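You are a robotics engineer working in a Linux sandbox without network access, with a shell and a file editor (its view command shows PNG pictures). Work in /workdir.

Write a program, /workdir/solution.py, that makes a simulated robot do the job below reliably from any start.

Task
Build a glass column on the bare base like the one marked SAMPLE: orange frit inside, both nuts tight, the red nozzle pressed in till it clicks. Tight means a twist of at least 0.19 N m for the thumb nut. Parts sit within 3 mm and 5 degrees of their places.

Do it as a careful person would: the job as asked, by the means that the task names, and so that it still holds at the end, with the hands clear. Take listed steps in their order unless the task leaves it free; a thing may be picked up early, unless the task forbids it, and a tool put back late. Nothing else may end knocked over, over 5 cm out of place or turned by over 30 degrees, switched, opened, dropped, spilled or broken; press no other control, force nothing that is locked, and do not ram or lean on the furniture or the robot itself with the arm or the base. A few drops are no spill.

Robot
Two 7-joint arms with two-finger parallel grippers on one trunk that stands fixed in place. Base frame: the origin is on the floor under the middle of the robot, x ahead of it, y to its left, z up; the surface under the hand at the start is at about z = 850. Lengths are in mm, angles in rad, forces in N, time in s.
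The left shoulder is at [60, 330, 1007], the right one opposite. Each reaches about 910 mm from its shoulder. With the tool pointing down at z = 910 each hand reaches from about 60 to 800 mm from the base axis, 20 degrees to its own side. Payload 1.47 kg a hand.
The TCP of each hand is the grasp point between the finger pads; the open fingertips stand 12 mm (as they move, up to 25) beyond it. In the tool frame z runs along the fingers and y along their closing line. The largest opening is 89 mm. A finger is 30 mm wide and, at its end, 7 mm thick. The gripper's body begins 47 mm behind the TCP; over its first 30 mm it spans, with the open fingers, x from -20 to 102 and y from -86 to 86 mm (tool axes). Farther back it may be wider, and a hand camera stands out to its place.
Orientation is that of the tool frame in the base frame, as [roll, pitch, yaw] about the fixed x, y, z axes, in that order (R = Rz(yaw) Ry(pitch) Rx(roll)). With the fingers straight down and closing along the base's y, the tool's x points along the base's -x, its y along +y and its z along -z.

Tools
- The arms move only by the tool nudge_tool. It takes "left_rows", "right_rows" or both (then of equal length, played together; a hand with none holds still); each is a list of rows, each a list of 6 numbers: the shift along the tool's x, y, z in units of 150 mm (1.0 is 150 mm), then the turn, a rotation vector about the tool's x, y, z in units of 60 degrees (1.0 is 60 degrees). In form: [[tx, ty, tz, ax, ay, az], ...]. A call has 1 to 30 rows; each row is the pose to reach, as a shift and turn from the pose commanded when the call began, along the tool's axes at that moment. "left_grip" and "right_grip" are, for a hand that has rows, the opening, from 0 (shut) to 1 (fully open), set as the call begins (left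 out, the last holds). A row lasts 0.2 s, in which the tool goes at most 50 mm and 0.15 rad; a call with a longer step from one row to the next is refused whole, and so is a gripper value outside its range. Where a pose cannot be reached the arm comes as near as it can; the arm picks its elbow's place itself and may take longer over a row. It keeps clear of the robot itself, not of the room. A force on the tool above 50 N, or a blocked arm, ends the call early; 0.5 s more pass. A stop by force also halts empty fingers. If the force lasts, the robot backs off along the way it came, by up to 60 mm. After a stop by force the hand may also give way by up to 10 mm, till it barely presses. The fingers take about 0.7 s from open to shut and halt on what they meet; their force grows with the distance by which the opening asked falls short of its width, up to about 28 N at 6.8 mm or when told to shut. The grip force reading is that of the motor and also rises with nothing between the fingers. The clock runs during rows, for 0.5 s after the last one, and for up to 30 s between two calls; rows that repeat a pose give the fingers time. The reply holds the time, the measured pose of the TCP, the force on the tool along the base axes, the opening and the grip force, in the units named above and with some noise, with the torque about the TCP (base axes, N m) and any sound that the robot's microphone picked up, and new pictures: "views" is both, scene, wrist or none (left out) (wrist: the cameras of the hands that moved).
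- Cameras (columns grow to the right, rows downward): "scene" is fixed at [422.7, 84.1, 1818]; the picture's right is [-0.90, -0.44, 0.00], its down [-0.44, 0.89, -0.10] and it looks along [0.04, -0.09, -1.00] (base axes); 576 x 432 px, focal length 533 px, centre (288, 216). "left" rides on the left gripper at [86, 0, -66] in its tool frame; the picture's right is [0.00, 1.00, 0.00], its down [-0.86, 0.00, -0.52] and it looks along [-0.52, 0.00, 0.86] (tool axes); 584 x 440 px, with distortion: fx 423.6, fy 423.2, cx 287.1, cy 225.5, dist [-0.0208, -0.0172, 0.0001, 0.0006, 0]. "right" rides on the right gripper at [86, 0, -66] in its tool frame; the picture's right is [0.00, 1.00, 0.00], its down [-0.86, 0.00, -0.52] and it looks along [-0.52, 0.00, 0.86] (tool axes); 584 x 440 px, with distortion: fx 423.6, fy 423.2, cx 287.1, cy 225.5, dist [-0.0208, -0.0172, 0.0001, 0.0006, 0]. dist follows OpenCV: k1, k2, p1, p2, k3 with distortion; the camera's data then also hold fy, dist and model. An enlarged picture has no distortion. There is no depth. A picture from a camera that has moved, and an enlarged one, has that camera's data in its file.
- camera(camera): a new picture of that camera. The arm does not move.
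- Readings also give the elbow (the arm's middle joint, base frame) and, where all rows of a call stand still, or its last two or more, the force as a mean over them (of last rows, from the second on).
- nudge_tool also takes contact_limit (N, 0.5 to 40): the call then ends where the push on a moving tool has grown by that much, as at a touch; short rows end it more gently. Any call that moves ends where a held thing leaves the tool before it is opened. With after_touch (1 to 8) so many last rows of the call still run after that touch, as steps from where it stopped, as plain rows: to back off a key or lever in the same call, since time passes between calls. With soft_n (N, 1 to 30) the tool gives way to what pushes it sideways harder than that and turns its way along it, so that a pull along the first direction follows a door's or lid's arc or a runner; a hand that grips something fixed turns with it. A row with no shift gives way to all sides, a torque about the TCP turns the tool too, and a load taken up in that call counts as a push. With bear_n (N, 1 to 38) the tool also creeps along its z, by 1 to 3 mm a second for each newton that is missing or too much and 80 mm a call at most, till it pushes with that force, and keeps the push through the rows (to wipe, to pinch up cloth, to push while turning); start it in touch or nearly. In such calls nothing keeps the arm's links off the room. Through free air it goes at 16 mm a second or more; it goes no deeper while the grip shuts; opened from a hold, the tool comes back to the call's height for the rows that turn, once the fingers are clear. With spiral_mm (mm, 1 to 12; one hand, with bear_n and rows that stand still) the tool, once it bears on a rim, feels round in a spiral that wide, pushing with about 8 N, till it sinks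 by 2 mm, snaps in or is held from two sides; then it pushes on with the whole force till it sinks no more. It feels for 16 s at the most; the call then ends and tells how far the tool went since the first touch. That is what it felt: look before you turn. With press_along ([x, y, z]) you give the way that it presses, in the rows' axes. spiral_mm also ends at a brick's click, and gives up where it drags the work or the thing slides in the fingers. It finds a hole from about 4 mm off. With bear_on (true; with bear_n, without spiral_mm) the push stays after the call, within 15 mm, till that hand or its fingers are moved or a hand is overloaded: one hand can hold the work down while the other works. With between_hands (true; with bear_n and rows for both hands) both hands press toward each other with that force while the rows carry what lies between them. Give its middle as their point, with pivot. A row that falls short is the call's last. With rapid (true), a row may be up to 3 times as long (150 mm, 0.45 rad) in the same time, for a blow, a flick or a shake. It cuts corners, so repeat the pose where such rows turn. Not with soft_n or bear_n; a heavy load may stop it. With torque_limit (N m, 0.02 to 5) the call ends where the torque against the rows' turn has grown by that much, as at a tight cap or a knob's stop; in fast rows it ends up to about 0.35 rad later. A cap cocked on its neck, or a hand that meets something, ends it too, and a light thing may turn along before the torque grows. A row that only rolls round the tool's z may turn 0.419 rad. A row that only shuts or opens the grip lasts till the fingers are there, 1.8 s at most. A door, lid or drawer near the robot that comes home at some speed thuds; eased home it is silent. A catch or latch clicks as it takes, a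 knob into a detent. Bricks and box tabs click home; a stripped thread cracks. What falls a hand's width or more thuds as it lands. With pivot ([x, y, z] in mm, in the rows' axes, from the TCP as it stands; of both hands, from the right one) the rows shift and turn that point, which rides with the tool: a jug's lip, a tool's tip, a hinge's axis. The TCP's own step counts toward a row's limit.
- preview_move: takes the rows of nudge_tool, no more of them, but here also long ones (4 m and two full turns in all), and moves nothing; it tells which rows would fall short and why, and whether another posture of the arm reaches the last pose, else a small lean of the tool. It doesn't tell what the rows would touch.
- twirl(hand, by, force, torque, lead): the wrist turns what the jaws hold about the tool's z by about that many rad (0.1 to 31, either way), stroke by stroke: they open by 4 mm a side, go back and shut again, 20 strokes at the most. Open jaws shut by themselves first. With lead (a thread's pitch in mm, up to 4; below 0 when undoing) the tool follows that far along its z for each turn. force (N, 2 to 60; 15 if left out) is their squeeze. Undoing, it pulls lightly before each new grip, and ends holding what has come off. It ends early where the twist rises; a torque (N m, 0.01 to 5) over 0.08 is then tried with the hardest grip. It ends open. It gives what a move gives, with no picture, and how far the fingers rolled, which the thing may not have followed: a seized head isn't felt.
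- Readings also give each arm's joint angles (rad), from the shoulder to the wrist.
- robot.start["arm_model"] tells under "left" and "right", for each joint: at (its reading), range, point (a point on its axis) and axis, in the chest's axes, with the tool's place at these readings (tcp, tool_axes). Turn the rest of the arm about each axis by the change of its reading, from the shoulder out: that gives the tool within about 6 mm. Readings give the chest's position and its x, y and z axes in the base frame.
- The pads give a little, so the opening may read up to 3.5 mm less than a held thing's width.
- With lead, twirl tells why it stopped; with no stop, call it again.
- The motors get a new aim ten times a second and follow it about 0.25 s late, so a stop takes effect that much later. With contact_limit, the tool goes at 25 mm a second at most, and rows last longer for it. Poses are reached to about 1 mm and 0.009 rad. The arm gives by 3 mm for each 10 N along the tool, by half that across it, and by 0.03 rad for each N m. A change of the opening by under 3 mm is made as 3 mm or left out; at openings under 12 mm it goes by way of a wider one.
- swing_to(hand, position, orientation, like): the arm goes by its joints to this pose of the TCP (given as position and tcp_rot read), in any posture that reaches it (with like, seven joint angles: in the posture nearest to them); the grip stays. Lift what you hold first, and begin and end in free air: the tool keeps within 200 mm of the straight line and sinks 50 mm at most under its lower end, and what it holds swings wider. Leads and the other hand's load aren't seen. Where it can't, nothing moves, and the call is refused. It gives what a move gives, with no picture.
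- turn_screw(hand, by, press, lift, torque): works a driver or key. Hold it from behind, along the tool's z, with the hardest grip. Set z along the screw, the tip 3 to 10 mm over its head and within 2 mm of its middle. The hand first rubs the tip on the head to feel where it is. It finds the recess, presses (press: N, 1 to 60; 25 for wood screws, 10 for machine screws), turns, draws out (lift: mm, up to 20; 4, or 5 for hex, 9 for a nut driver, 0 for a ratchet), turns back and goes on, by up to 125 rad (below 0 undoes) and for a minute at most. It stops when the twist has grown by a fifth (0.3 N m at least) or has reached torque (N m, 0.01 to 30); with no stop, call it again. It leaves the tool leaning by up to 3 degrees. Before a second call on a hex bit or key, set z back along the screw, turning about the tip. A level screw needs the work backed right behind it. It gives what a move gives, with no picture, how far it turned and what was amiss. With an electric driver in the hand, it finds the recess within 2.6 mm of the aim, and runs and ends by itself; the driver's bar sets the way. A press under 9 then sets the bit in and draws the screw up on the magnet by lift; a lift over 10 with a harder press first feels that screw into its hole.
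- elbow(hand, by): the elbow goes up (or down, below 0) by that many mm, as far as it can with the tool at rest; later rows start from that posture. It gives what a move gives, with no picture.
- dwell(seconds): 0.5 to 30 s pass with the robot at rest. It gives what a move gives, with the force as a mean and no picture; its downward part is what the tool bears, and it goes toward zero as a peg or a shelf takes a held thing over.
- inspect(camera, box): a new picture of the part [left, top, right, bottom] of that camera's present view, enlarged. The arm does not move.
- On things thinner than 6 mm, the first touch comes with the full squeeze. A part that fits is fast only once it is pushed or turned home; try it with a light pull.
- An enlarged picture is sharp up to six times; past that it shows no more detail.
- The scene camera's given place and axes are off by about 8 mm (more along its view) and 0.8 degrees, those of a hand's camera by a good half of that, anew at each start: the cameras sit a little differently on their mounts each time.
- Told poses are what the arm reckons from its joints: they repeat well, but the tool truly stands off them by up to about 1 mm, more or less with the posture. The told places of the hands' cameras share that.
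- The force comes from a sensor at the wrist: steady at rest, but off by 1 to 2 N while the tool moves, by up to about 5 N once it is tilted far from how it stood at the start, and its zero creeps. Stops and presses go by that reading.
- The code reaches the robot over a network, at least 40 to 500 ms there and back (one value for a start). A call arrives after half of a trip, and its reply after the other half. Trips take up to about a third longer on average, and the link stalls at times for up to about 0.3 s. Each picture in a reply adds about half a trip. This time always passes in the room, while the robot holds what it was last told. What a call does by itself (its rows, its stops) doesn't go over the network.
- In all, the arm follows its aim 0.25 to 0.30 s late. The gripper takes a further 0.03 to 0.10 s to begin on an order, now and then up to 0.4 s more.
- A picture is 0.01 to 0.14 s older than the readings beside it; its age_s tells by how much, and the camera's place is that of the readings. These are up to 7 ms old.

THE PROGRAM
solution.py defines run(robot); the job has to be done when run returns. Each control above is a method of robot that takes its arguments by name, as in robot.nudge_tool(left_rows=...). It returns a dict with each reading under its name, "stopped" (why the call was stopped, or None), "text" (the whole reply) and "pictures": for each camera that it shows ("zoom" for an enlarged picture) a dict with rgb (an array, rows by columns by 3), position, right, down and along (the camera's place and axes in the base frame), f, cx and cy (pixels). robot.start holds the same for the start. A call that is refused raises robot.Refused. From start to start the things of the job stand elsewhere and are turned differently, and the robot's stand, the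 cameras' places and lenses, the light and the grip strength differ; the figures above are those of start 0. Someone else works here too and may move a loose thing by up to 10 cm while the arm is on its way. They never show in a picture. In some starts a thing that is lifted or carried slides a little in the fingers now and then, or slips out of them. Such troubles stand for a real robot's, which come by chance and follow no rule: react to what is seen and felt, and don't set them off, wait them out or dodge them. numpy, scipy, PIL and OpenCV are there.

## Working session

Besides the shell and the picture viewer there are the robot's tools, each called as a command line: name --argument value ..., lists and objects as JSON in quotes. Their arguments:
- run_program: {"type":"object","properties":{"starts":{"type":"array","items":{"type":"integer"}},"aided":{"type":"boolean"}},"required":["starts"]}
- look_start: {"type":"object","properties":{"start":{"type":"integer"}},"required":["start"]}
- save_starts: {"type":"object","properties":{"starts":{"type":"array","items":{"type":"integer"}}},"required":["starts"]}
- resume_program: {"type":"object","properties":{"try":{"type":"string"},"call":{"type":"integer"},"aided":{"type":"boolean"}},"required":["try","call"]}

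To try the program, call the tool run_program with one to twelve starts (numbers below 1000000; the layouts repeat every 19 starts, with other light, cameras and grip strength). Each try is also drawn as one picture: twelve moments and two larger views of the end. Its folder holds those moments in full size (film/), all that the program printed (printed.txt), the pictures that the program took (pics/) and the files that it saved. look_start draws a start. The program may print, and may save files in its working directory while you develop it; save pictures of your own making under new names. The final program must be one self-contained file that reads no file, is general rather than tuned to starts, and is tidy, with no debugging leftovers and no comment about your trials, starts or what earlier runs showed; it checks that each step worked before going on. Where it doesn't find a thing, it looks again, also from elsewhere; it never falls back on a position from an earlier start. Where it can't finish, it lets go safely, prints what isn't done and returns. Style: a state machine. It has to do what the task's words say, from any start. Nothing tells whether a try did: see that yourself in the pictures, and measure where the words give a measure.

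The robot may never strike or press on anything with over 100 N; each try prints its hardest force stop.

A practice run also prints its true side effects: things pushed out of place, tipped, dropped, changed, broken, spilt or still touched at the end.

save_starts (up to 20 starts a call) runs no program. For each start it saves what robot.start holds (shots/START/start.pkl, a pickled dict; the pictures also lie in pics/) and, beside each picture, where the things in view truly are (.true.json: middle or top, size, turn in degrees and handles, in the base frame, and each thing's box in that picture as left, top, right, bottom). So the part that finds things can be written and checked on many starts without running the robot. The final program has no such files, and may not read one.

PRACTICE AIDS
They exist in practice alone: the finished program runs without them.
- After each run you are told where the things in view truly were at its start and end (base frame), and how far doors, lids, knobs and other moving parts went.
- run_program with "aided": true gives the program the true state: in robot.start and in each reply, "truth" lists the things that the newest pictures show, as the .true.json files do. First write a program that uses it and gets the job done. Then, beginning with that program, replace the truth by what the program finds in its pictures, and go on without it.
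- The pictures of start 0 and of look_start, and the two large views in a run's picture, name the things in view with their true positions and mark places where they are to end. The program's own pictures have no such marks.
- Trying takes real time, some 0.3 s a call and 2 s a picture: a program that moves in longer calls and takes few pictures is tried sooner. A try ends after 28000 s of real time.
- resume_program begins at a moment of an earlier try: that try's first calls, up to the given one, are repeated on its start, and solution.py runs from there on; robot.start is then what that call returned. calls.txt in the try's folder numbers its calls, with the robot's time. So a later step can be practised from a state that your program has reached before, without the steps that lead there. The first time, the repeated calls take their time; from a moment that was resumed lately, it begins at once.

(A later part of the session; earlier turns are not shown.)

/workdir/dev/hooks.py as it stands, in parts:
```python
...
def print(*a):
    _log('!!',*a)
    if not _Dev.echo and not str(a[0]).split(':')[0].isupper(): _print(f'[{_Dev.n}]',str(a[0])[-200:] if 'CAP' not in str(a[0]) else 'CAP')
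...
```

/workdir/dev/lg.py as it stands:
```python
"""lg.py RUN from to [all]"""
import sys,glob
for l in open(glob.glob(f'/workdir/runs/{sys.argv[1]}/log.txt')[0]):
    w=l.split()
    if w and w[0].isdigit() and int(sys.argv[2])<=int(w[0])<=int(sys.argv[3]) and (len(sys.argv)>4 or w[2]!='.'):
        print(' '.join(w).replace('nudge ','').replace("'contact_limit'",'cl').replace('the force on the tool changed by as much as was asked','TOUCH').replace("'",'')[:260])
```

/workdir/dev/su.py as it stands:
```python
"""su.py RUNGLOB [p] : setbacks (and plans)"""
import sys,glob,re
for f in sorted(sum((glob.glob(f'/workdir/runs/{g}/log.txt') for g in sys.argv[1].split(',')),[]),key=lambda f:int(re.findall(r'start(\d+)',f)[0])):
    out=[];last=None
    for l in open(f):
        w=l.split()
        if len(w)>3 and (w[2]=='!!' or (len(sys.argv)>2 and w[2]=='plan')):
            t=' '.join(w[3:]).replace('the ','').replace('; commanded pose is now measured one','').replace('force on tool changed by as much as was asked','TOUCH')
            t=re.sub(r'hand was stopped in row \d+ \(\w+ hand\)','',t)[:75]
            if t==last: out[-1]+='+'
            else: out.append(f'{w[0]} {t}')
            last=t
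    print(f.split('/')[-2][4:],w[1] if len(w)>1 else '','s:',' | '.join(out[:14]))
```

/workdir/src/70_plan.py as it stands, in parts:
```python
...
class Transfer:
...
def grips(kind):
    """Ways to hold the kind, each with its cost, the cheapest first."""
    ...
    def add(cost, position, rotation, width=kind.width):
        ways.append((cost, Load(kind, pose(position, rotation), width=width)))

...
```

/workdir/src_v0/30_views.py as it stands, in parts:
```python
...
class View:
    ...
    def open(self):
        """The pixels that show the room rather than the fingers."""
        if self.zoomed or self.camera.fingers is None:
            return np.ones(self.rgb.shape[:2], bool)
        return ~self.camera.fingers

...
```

run_program --starts '[1,3,6,9,4,13,14,7,11,16,12,18]' --aided true

```text
start 1: the program ran to its end; ended at 1279 s after 590 calls; force stops 0; side effects: gc seal on the floor; picture: runs/032_start1/film.png
truly, at the start (base frame, mm): column base middle [624.0, -186.0, 927.0], turned -90.0 degrees; outlet block middle [476.0, -353.0, 866.0], turned -134.0 degrees; seal ring middle [704.0, -87.0, 854.0], turned -81.0 degrees; column tube middle [492.0, -227.0, 892.0], turned -32.0 degrees; frit middle [495.0, -99.0, 858.0], turned -178.0 degrees; inlet block middle [716.0, 19.0, 862.0], turned -92.0 degrees; thumb nut middle [585.0, -40.0, 858.0], turned -14.0 degrees; thumb nut middle [434.0, -64.0, 858.0], turned -133.0 degrees; inlet nozzle middle [528.0, -112.0, 865.0], turned 175.0 degrees; column parts board middle [600.0, 115.0, 858.0], turned -90.0 degrees; lab cleaner bottle trigger middle [793.0, -345.0, 1030.0], turned to -0.0 degrees (shut 0.0, open 20.0); sponge middle [800.0, -240.0, 866.0]; lab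 cleaner bottle middle [820.0, -360.0, 962.0], turned -30.0 degrees
truly, at the end (base frame, mm): column base middle [624.0, -186.0, 927.0], turned -90.0 degrees; outlet block middle [476.0, -353.0, 866.0], turned -134.0 degrees; column tube middle [492.0, -227.0, 892.0], turned -32.0 degrees; frit middle [495.0, -99.0, 858.0], turned -178.0 degrees; inlet block middle [716.0, 19.0, 862.0], turned -92.0 degrees; thumb nut middle [585.0, -40.0, 858.0], turned -14.0 degrees; thumb nut middle [434.0, -64.0, 858.0], turned -133.0 degrees; inlet nozzle middle [528.0, -112.0, 865.0], turned 175.0 degrees
truly, parts that move: lab cleaner bottle trigger turns from 0 (shut) to 20 (open) degrees: -0 at the start, -0 to -0 on the way, -0 at the end; dial turns from 0 (shut) to 355 (open) degrees: 0 at the start, 0 to 0 on the way, 0 at the end; balance switch turns from 0 (shut) to 24 (open) degrees: -0 at the start, -0 to -0 on the way, -0 at the end; heater dial turns from 0 (shut) to 140 (open) degrees: 0 at the start, 0 to 0 on the way, 0 at the end; pipette plunger slides from 0 (shut) to 14 (open) mm: -0 at the start, -0 to -0 on the way, -0 at the end; tip drawer slides from 0 (shut) to 380 (open) mm: 0 at the start, 0 to 0 on the way, 0 at the end
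[590] Not done: outlet block not fitted, seal ring not fitted, glass tube not fitted, frit not fitted, inlet block not fitted, thumb nut not fitted, thumb nut not fitted, nozzle not fitted, nuts not tight.
real 2425 cpu 285

start 3: the program ran to its end; ended at 1513 s after 689 calls; force stops 0; side effects: none; picture: runs/032_start3/film.png
truly, at the start (base frame, mm): column base middle [495.0, -111.0, 927.0], turned -144.0 degrees; outlet block middle [391.0, -271.0, 866.0], turned -103.0 degrees; seal ring middle [544.0, -10.0, 854.0], turned 58.0 degrees; column tube middle [377.0, 217.0, 892.0], turned 143.0 degrees; frit middle [387.0, -73.0, 858.0], turned -52.0 degrees; inlet block middle [314.0, -43.0, 862.0], turned 29.0 degrees; thumb nut middle [552.0, 218.0, 858.0], turned -156.0 degrees; thumb nut middle [346.0, 73.0, 858.0], turned 45.0 degrees; inlet nozzle middle [503.0, -220.0, 865.0], turned 53.0 degrees; column parts board middle [487.0, 84.0, 858.0], turned -83.0 degrees; tube cap middle [650.0, 300.0, 964.0], turned 175.0 degrees; beaker middle [660.0, -20.0, 898.0], turned -90.0 degrees; beaker middle [680.0, 80.0, 886.0], turned -90.0 degrees; tube cap middle [650.0, 342.0, 964.0], turned 175.0 degrees; sample tube middle [650.0, 300.0, 910.0], turned 175.0 degrees; tube rack middle [650.0, 300.0, 877.0], turned -90.0 degrees
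truly, at the end (base frame, mm): column base middle [495.0, -111.0, 927.0], turned -144.0 degrees; outlet block middle [495.0, -111.0, 880.0], turned -145.0 degrees; frit middle [335.0, 17.0, 858.0], turned -62.0 degrees; inlet block middle [495.0, -111.0, 977.0], turned 36.0 degrees; thumb nut middle [396.0, -154.0, 858.0], turned -175.0 degrees; thumb nut middle [305.0, -194.0, 858.0], turned -157.0 degrees; inlet nozzle middle [495.0, -110.0, 996.0], turned 50.0 degrees; sponge middle [650.0, -240.0, 866.0]; dial middle [680.0, -130.0, 898.0], turned to 0.0 degrees (shut 0.0, open 355.0); beaker middle [660.0, -20.0, 898.0], turned -90.0 degrees; column parts board middle [487.0, 84.0, 858.0], turned -83.0 degrees; beaker middle [680.0, 80.0, 886.0], turned -90.0 degrees
truly, parts that move: dial turns from 0 (shut) to 355 (open) degrees: 0 at the start, 0 to 0 on the way, 0 at the end; lab cleaner bottle trigger turns from 0 (shut) to 20 (open) degrees: -0 at the start, -0 to -0 on the way, -0 at the end; balance switch turns from 0 (shut) to 24 (open) degrees: -0 at the start, -0 to -0 on the way, -0 at the end; tip drawer slides from 0 (shut) to 380 (open) mm: 0 at the start, 0 to 0 on the way, 0 at the end; heater switch turns from 0 (shut) to 24 (open) degrees: -0 at the start, -0 to -0 on the way, -0 at the end; heater dial turns from 0 (shut) to 140 (open) degrees: 0 at the start, 0 to 0 on the way, 0 at the end; base cupboard door turns from 0 (shut) to 105 (open) degrees: 0 at the start, 0 to 0 on the way, 0 at the end
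spiral end [0.7 1.2 4.9] to [ 1.8 -2.4  0. ]
press 348 358 held True
392 thumb nut SEA PIC 0 err [-3.9 -0.3 -0.7] ttilt 0
[466] drop
468 thumb nut SEA PIC! REC PIC SET PIC 91 err [-2.   1.5 -0.3] ttilt 90
567 thumb nut SEA PIC 1 err [ 0.9 -1.3 -0.3] ttilt 1
[690] CAP
real 3003 cpu 223

start 6: the program ran to its end; ended at 1502 s after 718 calls; force stops 0; side effects: gc nut0 on the floor; gc nut1 on the floor; picture: runs/032_start6/film.png
truly, at the start (base frame, mm): column base middle [496.0, -94.0, 927.0], turned 17.0 degrees; outlet block middle [682.0, -248.0, 866.0], turned 108.0 degrees; seal ring middle [719.0, -54.0, 854.0], turned 111.0 degrees; column tube middle [609.0, -167.0, 892.0], turned -161.0 degrees; frit middle [486.0, 109.0, 858.0], turned -12.0 degrees; inlet block middle [635.0, -22.0, 862.0], turned 87.0 degrees; thumb nut middle [694.0, 1.0, 858.0], turned -132.0 degrees; thumb nut middle [708.0, 217.0, 858.0], turned 103.0 degrees; inlet nozzle middle [481.0, 162.0, 865.0], turned 84.0 degrees; column parts board middle [600.0, 115.0, 858.0], turned -90.0 degrees
truly, at the end (base frame, mm): column base middle [496.0, -94.0, 927.0], turned 17.0 degrees; outlet block middle [496.0, -94.0, 880.0], turned -163.0 degrees; seal ring middle [496.0, -94.0, 884.0], turned 78.0 degrees; column tube middle [496.0, -94.0, 930.0], turned -144.0 degrees; frit middle [486.0, 109.0, 858.0], turned -12.0 degrees; inlet block middle [496.0, -94.0, 977.0], turned 17.0 degrees; inlet nozzle middle [496.0, -94.0, 996.0], turned 64.0 degrees; tube cap middle [800.0, 300.0, 964.0], turned 175.0 degrees; tube cap middle [800.0, 342.0, 964.0], turned 175.0 degrees; sample tube middle [800.0, 300.0, 910.0], turned 175.0 degrees; tube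 cap middle [800.0, 384.0, 964.0], turned 175.0 degrees; sample tube middle [800.0, 342.0, 910.0], turned 175.0 degrees; column parts board middle [600.0, 115.0, 858.0], turned -90.0 degrees; beaker middle [830.0, 80.0, 886.0], turned -90.0 degrees; tube rack middle [800.0, 300.0, 877.0], turned -90.0 degrees; sample tube middle [800.0, 384.0, 910.0], turned 175.0 degrees
truly, parts that move: dial turns from 0 (shut) to 355 (open) degrees: 0 at the start, 0 to 0 on the way, 0 at the end; lab cleaner bottle trigger turns from 0 (shut) to 20 (open) degrees: -0 at the start, -0 to -0 on the way, -0 at the end; heater switch turns from 0 (shut) to 24 (open) degrees: -0 at the start, -0 to -0 on the way, -0 at the end; heater dial turns from 0 (shut) to 140 (open) degrees: 0 at the start, 0 to 0 on the way, 0 at the end; vortex speed dial turns from 0 (shut) to 120 (open) degrees: 0 at the start, 0 to 0 on the way, 0 at the end; balance switch turns from 0 (shut) to 24 (open) degrees: -0 at the start, -0 to -0 on the way, -0 at the end; tare key slides from 0 (shut) to 3 (open) mm: -0 at the start, -0 to -0 on the way, -0 at the end
spiral end [-2.1 -0.2  5.4] to [-2.7 -1.2 -0.1]
press 268 277 held True
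313 thumb nut SEA PIC 0 err [ 0.4 -1.7  0.6] ttilt 0
[719] CAP
real 2890 cpu 170

start 9: the program ran to its end; ended at 1502 s after 638 calls; force stops 0; side effects: gc nut0 is still touched; picture: runs/032_start9/film.png
truly, at the start (base frame, mm): column base middle [457.0, -212.0, 927.0], turned -76.0 degrees; outlet block middle [404.0, -343.0, 866.0], turned -124.0 degrees; seal ring middle [605.0, 219.0, 854.0], turned -99.0 degrees; column tube middle [567.0, -139.0, 892.0], turned -138.0 degrees; frit middle [595.0, 16.0, 858.0], turned 52.0 degrees; inlet block middle [381.0, 140.0, 862.0], turned 98.0 degrees; thumb nut middle [323.0, -194.0, 858.0], turned -139.0 degrees; thumb nut middle [461.0, -47.0, 858.0], turned 85.0 degrees; inlet nozzle middle [536.0, 2.0, 865.0], turned 172.0 degrees; column parts board middle [500.0, 115.0, 858.0], turned -90.0 degrees; beaker middle [710.0, -20.0, 898.0], turned -90.0 degrees; tube cap middle [700.0, 300.0, 964.0], turned 175.0 degrees; beaker middle [730.0, 80.0, 886.0], turned -90.0 degrees; tube cap middle [700.0, 342.0, 964.0], turned 175.0 degrees; sample tube middle [700.0, 300.0, 910.0], turned 175.0 degrees; tube rack middle [700.0, 300.0, 877.0], turned -90.0 degrees
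truly, at the end (base frame, mm): column base middle [457.0, -212.0, 927.0], turned -76.0 degrees; outlet block middle [457.0, -212.0, 880.0], turned -76.0 degrees; seal ring middle [456.0, -212.0, 884.0], turned -65.0 degrees; column tube middle [457.0, -212.0, 930.0], turned -110.0 degrees; frit middle [595.0, 16.0, 858.0], turned 52.0 degrees; inlet block middle [457.0, -212.0, 977.0], turned 104.0 degrees; thumb nut middle [361.0, -15.0, 1051.0], turned 30.0 degrees; thumb nut middle [410.0, -252.0, 862.0], turned 94.0 degrees; inlet nozzle middle [457.0, -212.0, 996.0], turned -171.0 degrees; column parts board middle [500.0, 115.0, 858.0], turned -90.0 degrees; beaker middle [710.0, -20.0, 898.0], turned -90.0 degrees; dial middle [730.0, -130.0, 898.0], turned to 0.0 degrees (shut 0.0, open 355.0); beaker middle [730.0, 80.0, 886.0], turned -90.0 degrees; kitchen timer middle [730.0, -130.0, 867.0], turned -90.0 degrees
truly, parts that move: dial turns from 0 (shut) to 355 (open) degrees: 0 at the start, 0 to 0 on the way, 0 at the end; lab cleaner bottle trigger turns from 0 (shut) to 20 (open) degrees: -0 at the start, -0 to -0 on the way, -0 at the end; heater switch turns from 0 (shut) to 24 (open) degrees: -0 at the start, -0 to -0 on the way, -0 at the end; vortex speed dial turns from 0 (shut) to 120 (open) degrees: 0 at the start, 0 to 0 on the way, 0 at the end; tip drawer slides from 0 (shut) to 380 (open) mm: 0 at the start, 0 to 0 on the way, 0 at the end; heater dial turns from 0 (shut) to 140 (open) degrees: 0 at the start, 0 to 0 on the way, 0 at the end; base cupboard door turns from 0 (shut) to 105 (open) degrees: 0 at the start, 0 to 0 on the way, 0 at the end
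spiral end [-0.1 -2.2  5.9] to [-2.9  0.6 -0.1]
press 412 420 held True
446 thumb nut SEA PIC! REC PIC 0 err [-0.  -1.  -0.1] ttilt 0
510 thumb nut SEA PIC 91 err [ 0.5 -1.3  0.2] ttilt 90
[639] CAP
real 2908 cpu 184

start 4: the program ran to its end; ended at 1505 s after 712 calls; force stops 0; side effects: none; picture: runs/032_start4/film.png
truly, at the start (base frame, mm): column base middle [411.0, 57.0, 927.0], turned -92.0 degrees; outlet block middle [626.0, -132.0, 866.0], turned -30.0 degrees; seal ring middle [415.0, -48.0, 854.0], turned -75.0 degrees; column tube middle [527.0, -180.0, 892.0], turned -38.0 degrees; frit middle [568.0, 61.0, 858.0], turned -54.0 degrees; inlet block middle [470.0, 270.0, 862.0], turned -164.0 degrees; thumb nut middle [603.0, -44.0, 858.0], turned 36.0 degrees; thumb nut middle [635.0, 26.0, 858.0], turned 28.0 degrees; inlet nozzle middle [434.0, 210.0, 865.0], turned -139.0 degrees; column parts board middle [550.0, 165.0, 858.0], turned -90.0 degrees; tube cap middle [750.0, 350.0, 964.0], turned 175.0 degrees; tube cap middle [750.0, 392.0, 964.0], turned 175.0 degrees; sample tube middle [750.0, 350.0, 910.0], turned 175.0 degrees
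truly, at the end (base frame, mm): column base middle [411.0, 57.0, 927.0], turned -92.0 degrees; outlet block middle [411.0, 57.0, 880.0], turned -92.0 degrees; seal ring middle [410.0, 57.0, 884.0], turned -74.0 degrees; column tube middle [411.0, 57.0, 930.0], turned -8.0 degrees; frit middle [508.0, -105.0, 858.0], turned -2.0 degrees; inlet block middle [411.0, 57.0, 977.0], turned 88.0 degrees; thumb nut middle [584.0, -14.0, 858.0], turned -143.0 degrees; thumb nut middle [452.0, -165.0, 858.0], turned 3.0 degrees; inlet nozzle middle [411.0, 57.0, 996.0], turned -142.0 degrees; lab cleaner bottle middle [770.0, -310.0, 962.0], turned -30.0 degrees
truly, parts that move: dial turns from 0 (shut) to 355 (open) degrees: 0 at the start, 0 to 0 on the way, 0 at the end; heater dial turns from 0 (shut) to 140 (open) degrees: 0 at the start, 0 to 0 on the way, 0 at the end; balance switch turns from 0 (shut) to 24 (open) degrees: -0 at the start, -0 to -0 on the way, -0 at the end; lab cleaner bottle trigger turns from 0 (shut) to 20 (open) degrees: -0 at the start, -0 to -0 on the way, -0 at the end; base cupboard door turns from 0 (shut) to 105 (open) degrees: 0 at the start, 0 to 0 on the way, 0 at the end; tip drawer slides from 0 (shut) to 380 (open) mm: 0 at the start, 0 to 0 on the way, 0 at the end; heater switch turns from 0 (shut) to 24 (open) degrees: -0 at the start, -0 to -0 on the way, -0 at the end; tare key slides from 0 (shut) to 3 (open) mm: -0 at the start, -0 to -0 on the way, -0 at the end
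spiral end [-1.5  1.1  6.1] to [ 2.7 -1.2  0.1]
press 270 279 held True
309 thumb nut SEA PIC 1 err [ 1.6 -0.3 -0.8] ttilt 0
371 thumb nut SEA PIC 90 err [-0.2 -1.8  1.6] ttilt 90
441 thumb nut SEA PIC 0 err [ 0.  -1.8  0.8] ttilt 3
[713] CAP
real 3046 cpu 296

start 13: the program ran to its end; ended at 1501 s after 721 calls; force stops 0; side effects: gc nut0 on the floor; gc nut1 on the floor; picture: runs/032_start13/film.png
truly, at the start (base frame, mm): column base middle [604.0, -224.0, 927.0], turned -60.0 degrees; outlet block middle [499.0, -72.0, 866.0], turned -53.0 degrees; seal ring middle [475.0, 79.0, 854.0], turned 35.0 degrees; column tube middle [586.0, -8.0, 892.0], turned -30.0 degrees; frit middle [620.0, 211.0, 857.0], turned -16.0 degrees; inlet block middle [645.0, -79.0, 862.0], turned 86.0 degrees; thumb nut middle [502.0, 132.0, 858.0], turned -5.0 degrees; thumb nut middle [438.0, -181.0, 858.0], turned 136.0 degrees; inlet nozzle middle [712.0, -51.0, 865.0], turned 87.0 degrees; column parts board middle [600.0, 115.0, 858.0], turned -90.0 degrees
truly, at the end (base frame, mm): column base middle [604.0, -224.0, 927.0], turned -60.0 degrees; outlet block middle [605.0, -223.0, 880.0], turned -60.0 degrees; seal ring middle [605.0, -223.0, 884.0], turned -4.0 degrees; frit middle [496.0, -60.0, 858.0], turned 69.0 degrees; inlet block middle [604.0, -223.0, 977.0], turned -60.0 degrees; inlet nozzle middle [604.0, -223.0, 996.0], turned 59.0 degrees; column parts board middle [600.0, 115.0, 858.0], turned -90.0 degrees; beaker middle [810.0, -20.0, 898.0], turned -90.0 degrees; dial middle [830.0, -130.0, 898.0], turned to 0.0 degrees (shut 0.0, open 355.0); kitchen timer middle [830.0, -130.0, 867.0], turned -90.0 degrees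; sponge middle [800.0, -240.0, 866.0]; beaker middle [830.0, 80.0, 886.0], turned -90.0 degrees
truly, parts that move: dial turns from 0 (shut) to 355 (open) degrees: 0 at the start, 0 to 0 on the way, 0 at the end; lab cleaner bottle trigger turns from 0 (shut) to 20 (open) degrees: -0 at the start, -0 to -0 on the way, -0 at the end; vortex speed dial turns from 0 (shut) to 120 (open) degrees: 0 at the start, 0 to 0 on the way, 0 at the end; heater switch turns from 0 (shut) to 24 (open) degrees: -0 at the start, -0 to -0 on the way, -0 at the end
spiral end [0.4 1.  4.1] to [-0.7 -2.9 -0.3]
press 254 266 held True
296 thumb nut SEA PIC 1 err [1.6 0.6 0.4] ttilt 0
367 thumb nut SEA! REC SEA REC REC SEA REC REC SEA REC REC SEA FAIL 
[722] CAP
real 2950 cpu 213

start 14: the program ran to its end; ended at 1512 s after 719 calls; force stops 0; side effects: none; picture: runs/032_start14/film.png
truly, at the start (base frame, mm): column base middle [516.0, -198.0, 927.0], turned -21.0 degrees; outlet block middle [640.0, -309.0, 866.0], turned -59.0 degrees; seal ring middle [605.0, 46.0, 870.0], turned 164.0 degrees; column tube middle [456.0, 130.0, 892.0], turned 1.0 degrees; frit middle [598.0, -30.0, 874.0], turned -166.0 degrees; inlet block middle [680.0, -129.0, 862.0], turned 75.0 degrees; thumb nut middle [718.0, 78.0, 858.0], turned 21.0 degrees; thumb nut middle [442.0, 7.0, 858.0], turned 110.0 degrees; inlet nozzle middle [664.0, -217.0, 865.0], turned 71.0 degrees; column parts board middle [630.0, 46.0, 858.0], turned -77.0 degrees
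truly, at the end (base frame, mm): column base middle [516.0, -198.0, 927.0], turned -21.0 degrees; outlet block middle [517.0, -198.0, 880.0], turned 159.0 degrees; frit middle [467.0, 118.0, 858.0], turned -175.0 degrees; inlet block middle [517.0, -198.0, 977.0], turned -21.0 degrees; thumb nut middle [481.0, -1.0, 858.0], turned -25.0 degrees; thumb nut middle [44.0, -183.0, 54.0], turned 99.0 degrees; inlet nozzle middle [518.0, -197.0, 997.0], turned 86.0 degrees; column parts board middle [630.0, 46.0, 858.0], turned -77.0 degrees; tube cap middle [800.0, 250.0, 964.0], turned 175.0 degrees; tube cap middle [800.0, 292.0, 964.0], turned 175.0 degrees; sample tube middle [800.0, 250.0, 910.0], turned 175.0 degrees; tube rack middle [800.0, 250.0, 877.0], turned -90.0 degrees; sample tube middle [800.0, 292.0, 910.0], turned 175.0 degrees; beaker middle [830.0, 30.0, 886.0], turned -90.0 degrees; beaker middle [810.0, -70.0, 898.0], turned -90.0 degrees
truly, parts that move: dial turns from 0 (shut) to 355 (open) degrees: 0 at the start, 0 to 0 on the way, 0 at the end; balance switch turns from 0 (shut) to 24 (open) degrees: -0 at the start, -0 to -0 on the way, -0 at the end; heater dial turns from 0 (shut) to 140 (open) degrees: 0 at the start, 0 to 0 on the way, 0 at the end; lab cleaner bottle trigger turns from 0 (shut) to 20 (open) degrees: -0 at the start, -0 to -0 on the way, -0 at the end; tare key slides from 0 (shut) to 3 (open) mm: -0 at the start, -0 to -0 on the way, -0 at the end; heater switch turns from 0 (shut) to 24 (open) degrees: -0 at the start, -0 to -0 on the way, -0 at the end
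spiral end [2.5 3.2 5.5] to [ 1.5 -2.6  0. ]
press 351 371 held False
press 388 393 tips True
418 thumb nut SEA PIC 1 err [-0.3 -0.5 -0. ] ttilt 1
484 thumb nut SEA PIC 0 err [-0.2 -0.8 -0.2] ttilt 1
[553] drop
554 thumb nut SEA PIC 0 err [-0.6  0.5 -0.5] ttilt 1
[720] CAP
real 3138 cpu 219

start 7: the program ran to its end; ended at 1509 s after 694 calls; force stops 0; side effects: gc outlet on the floor; picture: runs/032_start7/film.png
truly, at the start (base frame, mm): column base middle [625.0, -105.0, 927.0], turned -82.0 degrees; outlet block middle [447.0, -355.0, 866.0], turned 76.0 degrees; seal ring middle [431.0, 7.0, 854.0], turned 15.0 degrees; column tube middle [477.0, -94.0, 892.0], turned -49.0 degrees; frit middle [715.0, -112.0, 858.0], turned -162.0 degrees; inlet block middle [481.0, -182.0, 862.0], turned -115.0 degrees; thumb nut middle [702.0, 186.0, 858.0], turned -129.0 degrees; thumb nut middle [543.0, -270.0, 858.0], turned 89.0 degrees; inlet nozzle middle [495.0, 9.0, 865.0], turned -30.0 degrees; column parts board middle [600.0, 115.0, 858.0], turned -90.0 degrees
truly, at the end (base frame, mm): column base middle [625.0, -105.0, 927.0], turned -82.0 degrees; outlet block middle [230.0, 629.0, 16.0], turned -148.0 degrees; seal ring middle [431.0, 7.0, 854.0], turned 15.0 degrees; column tube middle [512.0, -12.0, 862.0], turned 155.0 degrees; frit middle [715.0, -112.0, 858.0], turned -162.0 degrees; inlet block middle [467.0, -118.0, 862.0], turned 30.0 degrees; thumb nut middle [702.0, 186.0, 858.0], turned -129.0 degrees; thumb nut middle [543.0, -270.0, 858.0], turned 89.0 degrees; inlet nozzle middle [495.0, 9.0, 865.0], turned -30.0 degrees; lab cleaner bottle trigger middle [793.0, -345.0, 1030.0], turned to -0.0 degrees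 (shut 0.0, open 20.0)
truly, parts that move: dial turns from 0 (shut) to 355 (open) degrees: 0 at the start, 0 to 0 on the way, 0 at the end; lab cleaner bottle trigger turns from 0 (shut) to 20 (open) degrees: -0 at the start, -0 to -0 on the way, -0 at the end; base cupboard door turns from 0 (shut) to 105 (open) degrees: 0 at the start, 0 to 0 on the way, 0 at the end
139 inlet block SEA PIC SET PIC 0 err [-1.7 -0.7 -2.3] ttilt 0
[236] drop
238 inlet block SEA PIC SET PIC 90 err [ 0.5 -0.8  0.2] ttilt 90
[343] drop
344 inlet block SEA PIC 5 err [-1.3 -2.  -3.3] ttilt 0
432 outlet block SEA PIC 0 err [-1.1 -1.3 -1.9] ttilt 0
[695] CAP
real 2775 cpu 262

start 11: the program did not end by itself; ended at 809 s after 361 calls; force stops 0; side effects: none; picture: runs/032_start11/film.png
truly, at the start (base frame, mm): column base middle [358.0, -142.0, 927.0], turned 80.0 degrees; outlet block middle [378.0, -326.0, 866.0], turned -128.0 degrees; seal ring middle [309.0, -36.0, 854.0], turned 100.0 degrees; column tube middle [514.0, -86.0, 892.0], turned -101.0 degrees; frit middle [320.0, 257.0, 858.0], turned 36.0 degrees; inlet block middle [548.0, 174.0, 866.0], turned -5.0 degrees; thumb nut middle [527.0, 38.0, 858.0], turned -121.0 degrees; thumb nut middle [395.0, -16.0, 858.0], turned -148.0 degrees; inlet nozzle middle [350.0, -8.0, 865.0], turned 47.0 degrees; column parts board middle [450.0, 165.0, 858.0], turned -90.0 degrees; lab cleaner bottle trigger middle [643.0, -295.0, 1030.0], turned to -0.0 degrees (shut 0.0, open 20.0); beaker middle [660.0, 30.0, 898.0], turned -90.0 degrees; beaker middle [680.0, 130.0, 886.0], turned -90.0 degrees; sample tube middle [650.0, 350.0, 910.0], turned 175.0 degrees; dial middle [680.0, -80.0, 898.0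], turned to 0.0 degrees (shut 0.0, open 355.0); sponge middle [650.0, -190.0, 866.0]
truly, at the end (base frame, mm): column base middle [358.0, -142.0, 927.0], turned 80.0 degrees; outlet block middle [520.0, -184.0, 866.0], turned -151.0 degrees; seal ring middle [309.0, -36.0, 854.0], turned 100.0 degrees; column tube middle [518.0, -84.0, 892.0], turned -94.0 degrees; frit middle [320.0, 257.0, 858.0], turned 36.0 degrees; inlet block middle [467.0, 0.0, 862.0], turned -150.0 degrees; thumb nut middle [527.0, 38.0, 858.0], turned -121.0 degrees; thumb nut middle [395.0, -16.0, 858.0], turned -148.0 degrees; inlet nozzle middle [350.0, -8.0, 865.0], turned 47.0 degrees; lab cleaner bottle middle [670.0, -310.0, 962.0], turned -30.0 degrees; sponge middle [659.0, -191.0, 866.0]; dial middle [680.0, -80.0, 898.0], turned to 0.0 degrees (shut 0.0, open 355.0)
truly, parts that move: lab cleaner bottle trigger turns from 0 (shut) to 20 (open) degrees: -0 at the start, -0 to -0 on the way, -0 at the end; dial turns from 0 (shut) to 355 (open) degrees: 0 at the start, 0 to 0 on the way, 0 at the end; heater dial turns from 0 (shut) to 140 (open) degrees: 0 at the start, 0 to 0 on the way, 0 at the end; tip drawer slides from 0 (shut) to 380 (open) mm: 0 at the start, 0 to 0 on the way, 0 at the end; vortex speed dial turns from 0 (shut) to 120 (open) degrees: 0 at the start, 0 to 0 on the way, 0 at the end; heater switch turns from 0 (shut) to 24 (open) degrees: -0 at the start, -0 to -0 on the way, -0 at the end; balance switch turns from 0 (shut) to 24 (open) degrees: -0 at the start, -0 to -0 on the way, -0 at the end; tare key slides from 0 (shut) to 3 (open) mm: -0 at the start, -0 to -0 on the way, -0 at the end
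72 inlet block SEA PIC 1 err [0.  0.3 0.1] ttilt 0
136 inlet block SEA PIC SET PIC 90 err [-0.   1.4 -0.2] ttilt 90
232 inlet block SEA PIC 1 err [-1.9  0.2 -0.1] ttilt 0

start 16: the program ran to its end; ended at 1385 s after 643 calls; force stops 0; side effects: gc inlet is still touched; picture: runs/032_start16/film.png
truly, at the start (base frame, mm): column base middle [440.0, -151.0, 927.0], turned -89.0 degrees; outlet block middle [520.0, -287.0, 866.0], turned 53.0 degrees; seal ring middle [497.0, 186.0, 863.0], turned -105.0 degrees; column tube middle [432.0, 146.0, 892.0], turned -112.0 degrees; frit middle [509.0, 119.0, 874.0], turned 60.0 degrees; inlet block middle [599.0, -169.0, 862.0], turned 32.0 degrees; thumb nut middle [442.0, 52.0, 858.0], turned -112.0 degrees; thumb nut middle [598.0, -78.0, 858.0], turned 127.0 degrees; inlet nozzle middle [489.0, -33.0, 865.0], turned 8.0 degrees; column parts board middle [578.0, 126.0, 858.0], turned -95.0 degrees
truly, at the end (base frame, mm): column base middle [440.0, -151.0, 927.0], turned -89.0 degrees; outlet block middle [521.0, -32.0, 866.0], turned 30.0 degrees; seal ring middle [497.0, 186.0, 863.0], turned -105.0 degrees; column tube middle [432.0, 146.0, 892.0], turned -112.0 degrees; frit middle [509.0, 119.0, 874.0], turned 60.0 degrees; inlet block middle [860.0, 397.0, 1192.0], turned -144.0 degrees; thumb nut middle [442.0, 52.0, 858.0], turned -112.0 degrees; thumb nut middle [598.0, -78.0, 858.0], turned 127.0 degrees; inlet nozzle middle [607.0, -54.0, 857.0], turned 66.0 degrees; reagent cupboard door middle [1288.0, 397.0, 1236.0], turned to 0.0 degrees (shut 0.0, open 85.0)
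truly, parts that move: lab cleaner bottle trigger turns from 0 (shut) to 20 (open) degrees: -0 at the start, -0 to -0 on the way, -0 at the end; dial turns from 0 (shut) to 355 (open) degrees: 0 at the start, 0 to 0 on the way, 0 at the end; balance switch turns from 0 (shut) to 24 (open) degrees: -0 at the start, -0 to -0 on the way, -0 at the end; base cupboard door turns from 0 (shut) to 105 (open) degrees: 0 at the start, 0 to 0 on the way, 0 at the end; tip drawer slides from 0 (shut) to 380 (open) mm: 0 at the start, 0 to 0 on the way, 0 at the end; vortex speed dial turns from 0 (shut) to 120 (open) degrees: 0 at the start, 0 to 0 on the way, 0 at the end; vortex switch turns from 0 (shut) to 24 (open) degrees: -0 at the start, -0 to -0 on the way, -0 at the end; vortex cup slides from 0 (shut) to 3 (open) mm: -0 at the start, -0 to -0 on the way, -0 at the end
77 outlet block SEA PIC 0 err [-1.2  0.9  0.3] ttilt 0
139 outlet block SEA PIC 0 err [-0.6  1.6 -0. ] ttilt 0
[195] drop
197 outlet block SEA PIC SET PIC 1 err [-1.   2.1 -0.2] ttilt 0
[316] drop
318 inlet block SEA PIC SET PIC! REC SEA PIC SET PIC 90 err [1.  1.  0.8] ttilt 90
501 inlet block SEA PIC 0 err [-1.   1.5 -0. ] ttilt 0
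560 inlet block SEA PIC SET! REC SET! REC SET! REC SET! REC SET! REC SET! REC SET! REC SET FAIL err [ 0.6 -2.3  4.8] ttilt 140
real 2670 cpu 240

start 12: the program ran to its end; ended at 1501 s after 763 calls; force stops 0; side effects: none; picture: runs/032_start12/film.png
truly, at the start (base frame, mm): column base middle [437.0, -176.0, 927.0], turned -72.0 degrees; outlet block middle [432.0, -310.0, 866.0], turned 21.0 degrees; seal ring middle [495.0, -30.0, 854.0], turned 93.0 degrees; column tube middle [351.0, -205.0, 892.0], turned -85.0 degrees; frit middle [594.0, -19.0, 858.0], turned 29.0 degrees; inlet block middle [379.0, 146.0, 862.0], turned -127.0 degrees; thumb nut middle [349.0, -18.0, 858.0], turned -179.0 degrees; thumb nut middle [385.0, 63.0, 858.0], turned -19.0 degrees; inlet nozzle middle [641.0, 79.0, 857.0], turned -103.0 degrees; column parts board middle [532.0, 120.0, 858.0], turned -103.0 degrees; lab cleaner bottle trigger middle [693.0, -345.0, 1030.0], turned to -0.0 degrees (shut 0.0, open 20.0); sponge middle [700.0, -240.0, 866.0]; dial middle [730.0, -130.0, 898.0], turned to 0.0 degrees (shut 0.0, open 355.0); beaker middle [710.0, -20.0, 898.0], turned -90.0 degrees
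truly, at the end (base frame, mm): column base middle [443.0, -174.0, 927.0], turned -76.0 degrees; outlet block middle [432.0, -310.0, 866.0], turned 21.0 degrees; seal ring middle [495.0, -30.0, 854.0], turned 93.0 degrees; column tube middle [351.0, -205.0, 892.0], turned -85.0 degrees; frit middle [594.0, -19.0, 858.0], turned 29.0 degrees; inlet block middle [379.0, 146.0, 862.0], turned -127.0 degrees; thumb nut middle [349.0, -18.0, 858.0], turned -179.0 degrees; thumb nut middle [385.0, 63.0, 858.0], turned -19.0 degrees; inlet nozzle middle [641.0, 79.0, 857.0], turned -103.0 degrees; dial middle [730.0, -130.0, 898.0], turned to 0.0 degrees (shut 0.0, open 355.0); sponge middle [700.0, -240.0, 866.0]; column parts board middle [532.0, 120.0, 858.0], turned -103.0 degrees; beaker middle [710.0, -20.0, 898.0], turned -90.0 degrees; lab cleaner bottle trigger middle [693.0, -345.0, 1030.0], turned to -0.0 degrees (shut 0.0, open 20.0); kitchen timer middle [730.0, -130.0, 867.0], turned -90.0 degrees; lab cleaner bottle middle [720.0, -360.0, 962.0], turned -30.0 degrees
truly, parts that move: lab cleaner bottle trigger turns from 0 (shut) to 20 (open) degrees: -0 at the start, -0 to -0 on the way, -0 at the end; dial turns from 0 (shut) to 355 (open) degrees: 0 at the start, 0 to 0 on the way, 0 at the end; tare key slides from 0 (shut) to 3 (open) mm: -0 at the start, -0 to -0 on the way, -0 at the end
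[764] CAP
real 2874 cpu 69

start 18: the program ran to its end; ended at 1501 s after 731 calls; force stops 0; side effects: none; picture: runs/032_start18/film.png
truly, at the start (base frame, mm): column base middle [393.0, -440.0, 927.0], turned 169.0 degrees; outlet block middle [496.0, -285.0, 866.0], turned 162.0 degrees; seal ring middle [452.0, -212.0, 854.0], turned -93.0 degrees; column tube middle [348.0, -177.0, 892.0], turned 5.0 degrees; frit middle [600.0, -77.0, 858.0], turned 177.0 degrees; inlet block middle [595.0, -167.0, 862.0], turned 110.0 degrees; thumb nut middle [383.0, 31.0, 861.0], turned 52.0 degrees; thumb nut middle [336.0, -225.0, 858.0], turned -93.0 degrees; inlet nozzle middle [524.0, -185.0, 865.0], turned -82.0 degrees; column parts board middle [474.0, 24.0, 858.0], turned -95.0 degrees; lab cleaner bottle trigger middle [693.0, -445.0, 1030.0], turned to -0.0 degrees (shut 0.0, open 20.0); lab cleaner bottle middle [720.0, -460.0, 962.0], turned -30.0 degrees; beaker middle [710.0, -120.0, 898.0], turned -90.0 degrees
truly, at the end (base frame, mm): column base middle [398.0, -442.0, 927.0], turned 171.0 degrees; outlet block middle [496.0, -285.0, 866.0], turned 162.0 degrees; seal ring middle [452.0, -212.0, 854.0], turned -93.0 degrees; column tube middle [348.0, -177.0, 892.0], turned 5.0 degrees; frit middle [600.0, -77.0, 858.0], turned 177.0 degrees; inlet block middle [595.0, -167.0, 862.0], turned 110.0 degrees; thumb nut middle [383.0, 31.0, 861.0], turned 52.0 degrees; thumb nut middle [336.0, -225.0, 858.0], turned -93.0 degrees; inlet nozzle middle [524.0, -185.0, 865.0], turned -82.0 degrees; lab cleaner bottle middle [720.0, -460.0, 962.0], turned -30.0 degrees; sponge middle [700.0, -340.0, 866.0]; dial middle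 [730.0, -230.0, 898.0], turned to 0.0 degrees (shut 0.0, open 355.0)
truly, parts that move: lab cleaner bottle trigger turns from 0 (shut) to 20 (open) degrees: -0 at the start, -0 to -0 on the way, -0 at the end; dial turns from 0 (shut) to 355 (open) degrees: 0 at the start, 0 to 0 on the way, 0 at the end; heater dial turns from 0 (shut) to 140 (open) degrees: 0 at the start, 0 to 0 on the way, 0 at the end
[732] CAP
real 2835 cpu 69
```

```bash
cd /workdir; ls runs/032_start11; tail -5 runs/032_start11/printed.txt; tail -4 runs/032_start11/calls.txt | cut -c1-300; free -g; python3 dev/su.py '032_start1,032_start3,032_start9,032_start14'| cut -c1-900
```

```text
calls.txt
film
film.png
pics
printed.txt
solution.py
72 inlet block SEA PIC 1 err [0.  0.3 0.1] ttilt 0
136 inlet block SEA PIC SET PIC 90 err [-0.   1.4 -0.2] ttilt 90
232 inlet block SEA PIC 1 err [-1.9  0.2 -0.1] ttilt 0
358 804.4 s swing_to
359 805.5 s nudge_tool
360 807.4 s swing_to
361 808.5 s nudge_tool
               total        used        free      shared  buff/cache   available
Mem:               3           0           3           0           0           3
Swap:              0           0           0
start1 1278 s: 77 INSERT: seal ring is not in fingers | 127 SEARCH: seal ring is nowhere to be seen | 179 PICK: seal ring is not where it was | 217 SEARCH: seal ring is nowhere to be seen+ | 312 PLAN: there is no safe way to move seal ring+ | 417 PICK: seal ring is not where it was | 453 SEARCH: seal ring is nowhere to be seen+ | 548 PICK: seal ring is not where it was | 588 SEARCH: seal ring is nowhere to be seen | 590 Not done: outlet block not fitted, seal ring not fitted, glass tube not fit
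start3  s: 214 PICK: inlet block is not where it was | 374 PICK: thumb nut is not where it was | 466 drop left hand fell short of a pose | 517 PICK: thumb nut lies otherwise than it seemed | 690 line 1467, in park
start9  s: 57 PICK: seal ring is not where it was+ | 200 CHECK: seal ring does not sit in its place | 490 PICK: thumb nut is not where it was | 639 ose))
start14  s: 194 PICK: inlet block is not where it was | 553 drop robot refused a call: it found no way there; nothing moved | 648 SET_DOWN: right : held thing left tool | 649 RECOVER: frit is not in fingers | 720 ^^^^^^^^^^^^^^^^^^^^^^^^^^^^^^^^^^^^^^^^^^^^^
```

```bash
cd /workdir; cat > dev/moved.py <<'E'
import pickle,glob,sys,numpy as np
for f in sorted(sum((glob.glob(f'/workdir/runs/{g}/rec.pkl') for g in sys.argv[1].split(',')),[])):
    r,_=pickle.load(open(f,'rb')); first={}; seen={}; done=set(); grips=[]
    for n,a,k,d in r:
        h=k.get('hand') or ('left' if 'left_rows' in k else 'right')
        if h+'_grip' in k and d[h+'_position'][2]<960: grips.append(np.array(d[h+'_position'][:2]))
        if not d['pictures']: continue
        for t in d.get('truth') or []:
            if 'centre' not in t: continue
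            c=np.array(t['centre'][:2],float); nm=t['name']
            if n==0: first.setdefault(nm,[]).append(c); continue
            if nm not in first or nm in done or nm in('beaker','tube cap','sample tube'): continue
            o=min(first[nm],key=lambda o:np.linalg.norm(o-c))
            if np.linalg.norm(o-c)<10: seen[nm]=n,d[h+'_position']; continue
            if nm=='thumb nut' and t['centre'][2]>880: continue
            done.add(nm)
            if not any(np.linalg.norm(g-o)<30 for g in grips): print(f.split('/')[-2],nm,o,'->',c,'between',seen.get(nm),'and',n,d[h+'_position'])
E
python3 dev/moved.py '02[2-8]*,03*' | cut -c1-170
```

```text
Traceback (most recent call last):
  File "/workdir/dev/moved.py", line 14, in <module>
    if np.linalg.norm(o-c)<10: seen[nm]=n,d[h+'_position']; continue
                                          ~^^^^^^^^^^^^^^^
KeyError: 'right_position'
```

```bash
cd /workdir; sed -i "s/        if not d\['pictures'\]: continue/        if not d['pictures'] or h+'_position' not in d: continue/" dev/moved.py; python3 dev/moved.py '02[2-8]*,03*' | sed 's/  */ /g' | cut -c1-170
```

```text
025_start12 outlet block [ 432. -310.] -> [ 457. -261.] between (41, [431.5, -309.8, 1036.9]) and 43 [430.5, -311.5, 913.7]
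025_start17 thumb nut [637. 16.] -> [538. -65.] between (121, [617.9, 205.1, 930.0]) and 126 [637.0, 16.6, 1036.5]
025_start3 thumb nut [346. 73.] -> [-1394. -191.] between (116, [546.9, 224.7, 915.8]) and 121 [346.1, 73.9, 1036.5]
025_start7 outlet block [ 447. -355.] -> [ 542. -339.] between (42, [445.5, -353.3, 1036.4]) and 44 [446.1, -354.4, 912.5]
025_start9 thumb nut [461. -47.] -> [385. 98.] between (125, [321.9, -194.2, 916.0]) and 130 [459.2, -46.5, 1035.9]
031_start50 inlet block [379. 146.] -> [382. 205.] between (212, [380.6, 144.9, 1041.2]) and 216 [379.6, 143.9, 920.3]
031_start51 seal ring [475. 79.] -> [469. 13.] between (62, [473.5, 77.6, 1050.3]) and 65 [475.1, 79.4, 911.2]
032_start13 thumb nut [502. 132.] -> [ -68. 1048.] between (303, [394.6, 73.6, 1149.7]) and 303 [394.6, 73.6, 1149.7]
032_start14 inlet block [ 680. -129.] -> [705. -84.] between (190, [679.1, -130.6, 1038.3]) and 194 [679.9, -128.3, 920.7]
032_start16 inlet nozzle [489. -33.] -> [506. -19.] between (65, [520.5, -286.9, 917.4]) and 85 [344.5, 73.1, 1149.6]
032_start3 inlet block [314. -43.] -> [338. 17.] between (210, [313.4, -42.3, 1038.0]) and 214 [312.8, -44.9, 920.0]
032_start4 thumb nut [603. -44.] -> [ 452. -165.] between (312, [379.8, 73.0, 1150.1]) and 312 [379.8, 73.0, 1150.1]
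032_start6 thumb nut [694. 1.] -> [-217. -115.] between (316, [399.6, 72.7, 1150.0]) and 316 [399.6, 72.7, 1150.0]
032_start7 inlet block [ 481. -182.] -> [517. -99.] between (59, [480.4, -181.6, 1041.3]) and 65 [480.0, -180.8, 920.4]
032_start7 column tube [477. -94.] -> [512. -12.] between (131, [521.8, -86.3, 918.7]) and 145 [394.1, 73.6, 1149.2]
032_start9 seal ring [605. 219.] -> [630. 275.] between (109, [604.1, 220.5, 1117.2]) and 113 [602.0, 222.3, 914.8]
032_start9 thumb nut [ 323. -194.] -> [ 410. -252.] between (453, [289.8, 72.9, 1150.1]) and 453 [289.8, 72.9, 1150.1]
```

```bash
cd /workdir; python3 dev/lg.py 032_start16 598 643 a | grep -v "views\|stock\|RECOVER\|PLAN" | cut -c1-170 | head -48; python3 dev/lg.py 032_start16 355 500 | grep -v "stock\|RECOVER\|PLAN\| base " | cut -c1-170
```

```text
598 1256 . swing r 0 p [569.6, -24.9, 1160.2] F [0.0, 1.3, 0.0] Mz -0.07 w 79.5 0.0
600 1260 . swing r 0 p [531.0, -107.8, 1172.6] F [-0.2, 1.4, 0.1] Mz -0.03 w 79.5 0.1
601 1261 . swing r 0 p [471.8, -162.1, 1177.7] F [-0.3, 1.2, 0.2] Mz 0.02 w 79.5 0.0
603 1265 . swing r 0 p [437.6, -259.2, 1150.4] F [-0.5, 1.4, 0.2] Mz 0.02 w 79.5 0.0
604 1266 base 5 base [ 439.6 -148.9 856.5] tilt 0.1 s 0.50 yaw -88.9 err [-0.4 2.1 -0.5] ttilt 0
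604 1266 plan left inlet block relay [415. 225. 895.] 0 pitch -130 [-6.9 0. 17. ]
604 1266 PICK 0
605 1298 . swing r 0 p [364.3, -446.5, 1156.7] F [-0.3, 1.3, 0.3] Mz 0.02 w 79.5 0.1
606 1302 . swing r 0 p [220.1, -549.0, 1151.8] F [-0.3, 1.4, 0.1] Mz 0.03 w 79.5 0.2
607 1304 . swing l 0 p [406.0, 463.0, 1091.4] F [-0.4, 0.0, -0.1] Mz -0.01 w 79.5 0.1
608 1307 . swing l 0 p [502.9, 243.7, 1042.3] F [-0.4, 0.0, 0.3] Mz -0.01 w 79.5 0.1
609 1310 . swing l 0 p [430.4, -15.7, 1042.2] F [-0.3, -0.1, 0.0] Mz 0.0 w 79.5 0.0
610 1313 . l 4 {left_grip: 0.52} p [429.6, -16.4, 1042.0] F [-0.3, -0.2, -0.1] Mz 0.01 w 45.6 0.1
611 1314 part inlet block [430.7 -18. 862. ] tilt 180.0 s 0.67 raw 0.67 err [ 0.7 1. -0. ] ttilt 180
612 1315 . l 1 p [429.9, -16.8, 1047.7] F [-0.9, -0.3, 0.6] Mz 0.0 w 45.6 0.0
613 1317 . l 1 p [428.6, -16.7, 1069.7] F [-0.7, -0.1, -0.1] Mz -0.01 w 45.6 0.0
614 1318 . swing l 0 p [611.8, 15.4, 1070.8] F [-0.2, -0.1, -0.1] Mz 0.0 w 45.6 0.1
615 1320 . swing l 0 p [610.1, -23.4, 1066.0] F [-0.5, -0.1, 0.1] Mz 0.04 w 45.6 0.0
616 1324 . swing l 0 p [429.7, -8.9, 1065.0] F [-0.4, -0.4, -0.1] Mz 0.06 w 45.6 0.0
617 1331 . l 16 {cl: 5} p [427.9, -9.8, 911.7] F [-0.4, -0.4, 0.2] Mz 0.06 w 45.6 0.0
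618 1332 part inlet block [430.7 -18.2 862. ] tilt 180.0 s 0.72 raw 0.72 err [ 0.7 0.8 -0. ] ttilt 180
619 1334 . l 1 {cl: 5} p [429.3, -10.2, 904.3] F [-0.6, -0.3, 0.0] Mz 0.07 w 45.6 0.0
620 1335 . l 1 {cl: 5} p [428.9, -10.3, 905.6] F [-0.6, -0.2, -0.1] Mz 0.06 w 45.6 0.0
621 1340 . l 19 {cl: 3.0} p [429.1, -9.7, 876.9] F [-0.5, -0.4, 0.1] Mz 0.06 w 45.6 0.0
622 1342 . l 4 {left_grip: 0.28} p [429.3, -9.7, 877.4] F [0.4, -0.7, 3.0] Mz 0.02 w 31.9 20.4
623 1344 . l 4 {cl: 5} p [428.4, -9.8, 911.7] F [-0.9, -0.3, -0.7] Mz 0.1 w 31.9 19.3
624 1346 hand inlet block [-6.7 0. 17.4] moved [0.1 0. 0.1] pitch -0.8 s 0.76 err [1. 0.7 0. ] ttilt 180
624 1346 plan left inlet block relay [415. 225. 895.] 0 pitch -129 [-6.7 0. 17.4]
624 1346 SET_DOWN 0
625 1350 . l 12 p [428.8, -9.5, 1053.3] F [-0.6, -0.1, -0.8] Mz 0.08 w 31.9 19.6
626 1354 . l 18 p [682.0, 80.0, 1120.5] F [-0.4, -0.4, -0.6] Mz 0.06 w 31.9 20.2
627 1354 !! SET_DOWN: the robot refused a call: it found no way there; nothing moved
628 1356 hand inlet block [-6.7 0. 17.4] moved [-0. 0. 0.] pitch -0.2 s 0.73 err [ 1.2 0.4 -0.2] ttilt 167
628 1356 plan left inlet block relay [415. 225. 895.] 0 pitch -129 [-6.7 0. 17.4]
628 1356 SET_DOWN 0
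629 1360 . l 11 p [771.0, 212.5, 1144.2] F [-0.5, -0.2, -0.8] Mz -0.01 w 31.9 20.0
630 1361 . l 2 p [769.9, 213.0, 1177.1] F [0.1, -0.1, -0.3] Mz -0.01 w 31.9 19.4
631 1361 !! SET_DOWN: the robot refused a call: it found no way there; nothing moved
632 1363 hand inlet block [-6.7 0. 17.4] moved [-0. -0. 0.] pitch -0.0 s 0.72 err [0.6 0.9 0.8] ttilt 159
632 1363 plan left inlet block relay [415. 225. 895.] 0 pitch -129 [-6.7 0. 17.4]
632 1363 SET_DOWN 0
633 1367 . l 14 p [845.4, 386.8, 1185.5] F [-0.3, -0.2, -0.3] Mz -0.04 w 31.9 19.7 { as far as the arm can: row 11 (row 11: joint 7 at its end (1 is at the shoulder); sho
633 1367 !! SET_DOWN: the left hand fell short of a pose
634 1368 hand inlet block [-8.1 0. 17.4] moved [-1.4 -0. -0.1] pitch 0.1 s 0.74 err [0.4 0.5 1.1] ttilt 141
634 1368 plan left inlet block relay [415. 225. 895.] 0 pitch -129 [-8.1 0. 17.4]
634 1368 SET_DOWN 0
635 1371 . l 16 p [844.9, 385.5, 1188.3] F [-0.4, -0.4, 0.0] Mz -0.02 w 31.9 19.9 { as far as the arm can: row 1 (row 1: joint 7 at its end (1 is at the shoulder); short 
635 1371 !! SET_DOWN: the left hand fell short of a pose
360 722 plan right inlet block relay [415. 225. 895.] 0 pitch 140 [ 7.4 0. 16.5]
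360 722 PICK 0
364 750 part inlet block [ 617.1 -204.2 862. ] tilt 180.0 s 0.60 raw 0.60 err [-0.9 1.8 -0. ] ttilt 180
369 764 part inlet block [ 618.3 -204. 862. ] tilt 180.0 s 0.73 raw 0.73 err [ 0.3 2. -0. ] ttilt 180
377 777 hand inlet block [12.6 -0. 22.8] moved [ 5.5 -0. 6.2] pitch 11.3 s 0.88 err [-0.3 1.7 -8.8] ttilt 180
377 777 plan right inlet block relay [415. 225. 895.] 0 pitch 129 [12.6 -0. 22.8]
377 777 SET_DOWN 0
385 794 hand inlet block [12.6 -0. 22.8] moved [ 0. -0. -0.] pitch -0.0 s 0.87 err [ 7.7 1.6 -1.4] ttilt 101
392 813 plan left inlet block direct pitch 50 [-20. 0. 27.9]
392 813 PICK 0
401 830 part inlet block [417.3 222.2 895. ] tilt 90.0 s 0.00 raw 0.14 err [-32.7 -1.8 33. ] ttilt 180
401 830 !! PICK: the inlet block is not where it was
402 832 SEARCH 0
447 902 plan left inlet block relay [415. -30. 895.] 0 pitch 145 [ 7.7 0. 16.3]
447 902 PICK 0
453 916 part inlet block [450.2 224.8 862. ] tilt 180.0 s 0.61 raw 0.61 err [ 0.2 0.8 -0. ] ttilt 180
456 926 part inlet block [450.1 224.9 862. ] tilt 180.0 s 0.67 raw 0.67 err [ 0.1 0.9 -0. ] ttilt 180
464 942 hand inlet block [ 7.1 -0. 16.3] moved [-0.2 -0. -0.3] pitch -0.3 s 0.74 err [ 0.6 0.3 -0.3] ttilt 180
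464 942 plan left inlet block relay [415. -30. 895.] 0 pitch 145 [ 7.1 -0. 16.3]
464 942 SET_DOWN 0
472 961 hand inlet block [ 7. -0. 16.3] moved [-0. -0. 0.] pitch 0.1 s 0.65 err [0.8 1.6 0.1] ttilt 90
479 982 plan left inlet block direct pitch -20 [11.8 0. 24.6]
479 982 PICK 0
483 991 part inlet block [415.6 -30.4 895. ] tilt 90.0 s 0.61 raw 0.61 err [ 0.6 1.6 -0. ] ttilt 90
487 1003 part inlet block [415.1 -31. 895. ] tilt 90.0 s 0.70 raw 0.70 err [0.1 1. 0. ] ttilt 90
495 1019 hand inlet block [11.8 0.1 24.7] moved [ 0.4 0.1 -0.1] pitch 0.2 s 0.69 err [1. 1. 0.8] ttilt 90
495 1019 plan left inlet block direct pitch -20 [11.8 0.1 24.7]
500 1033 dropped inlet block
```

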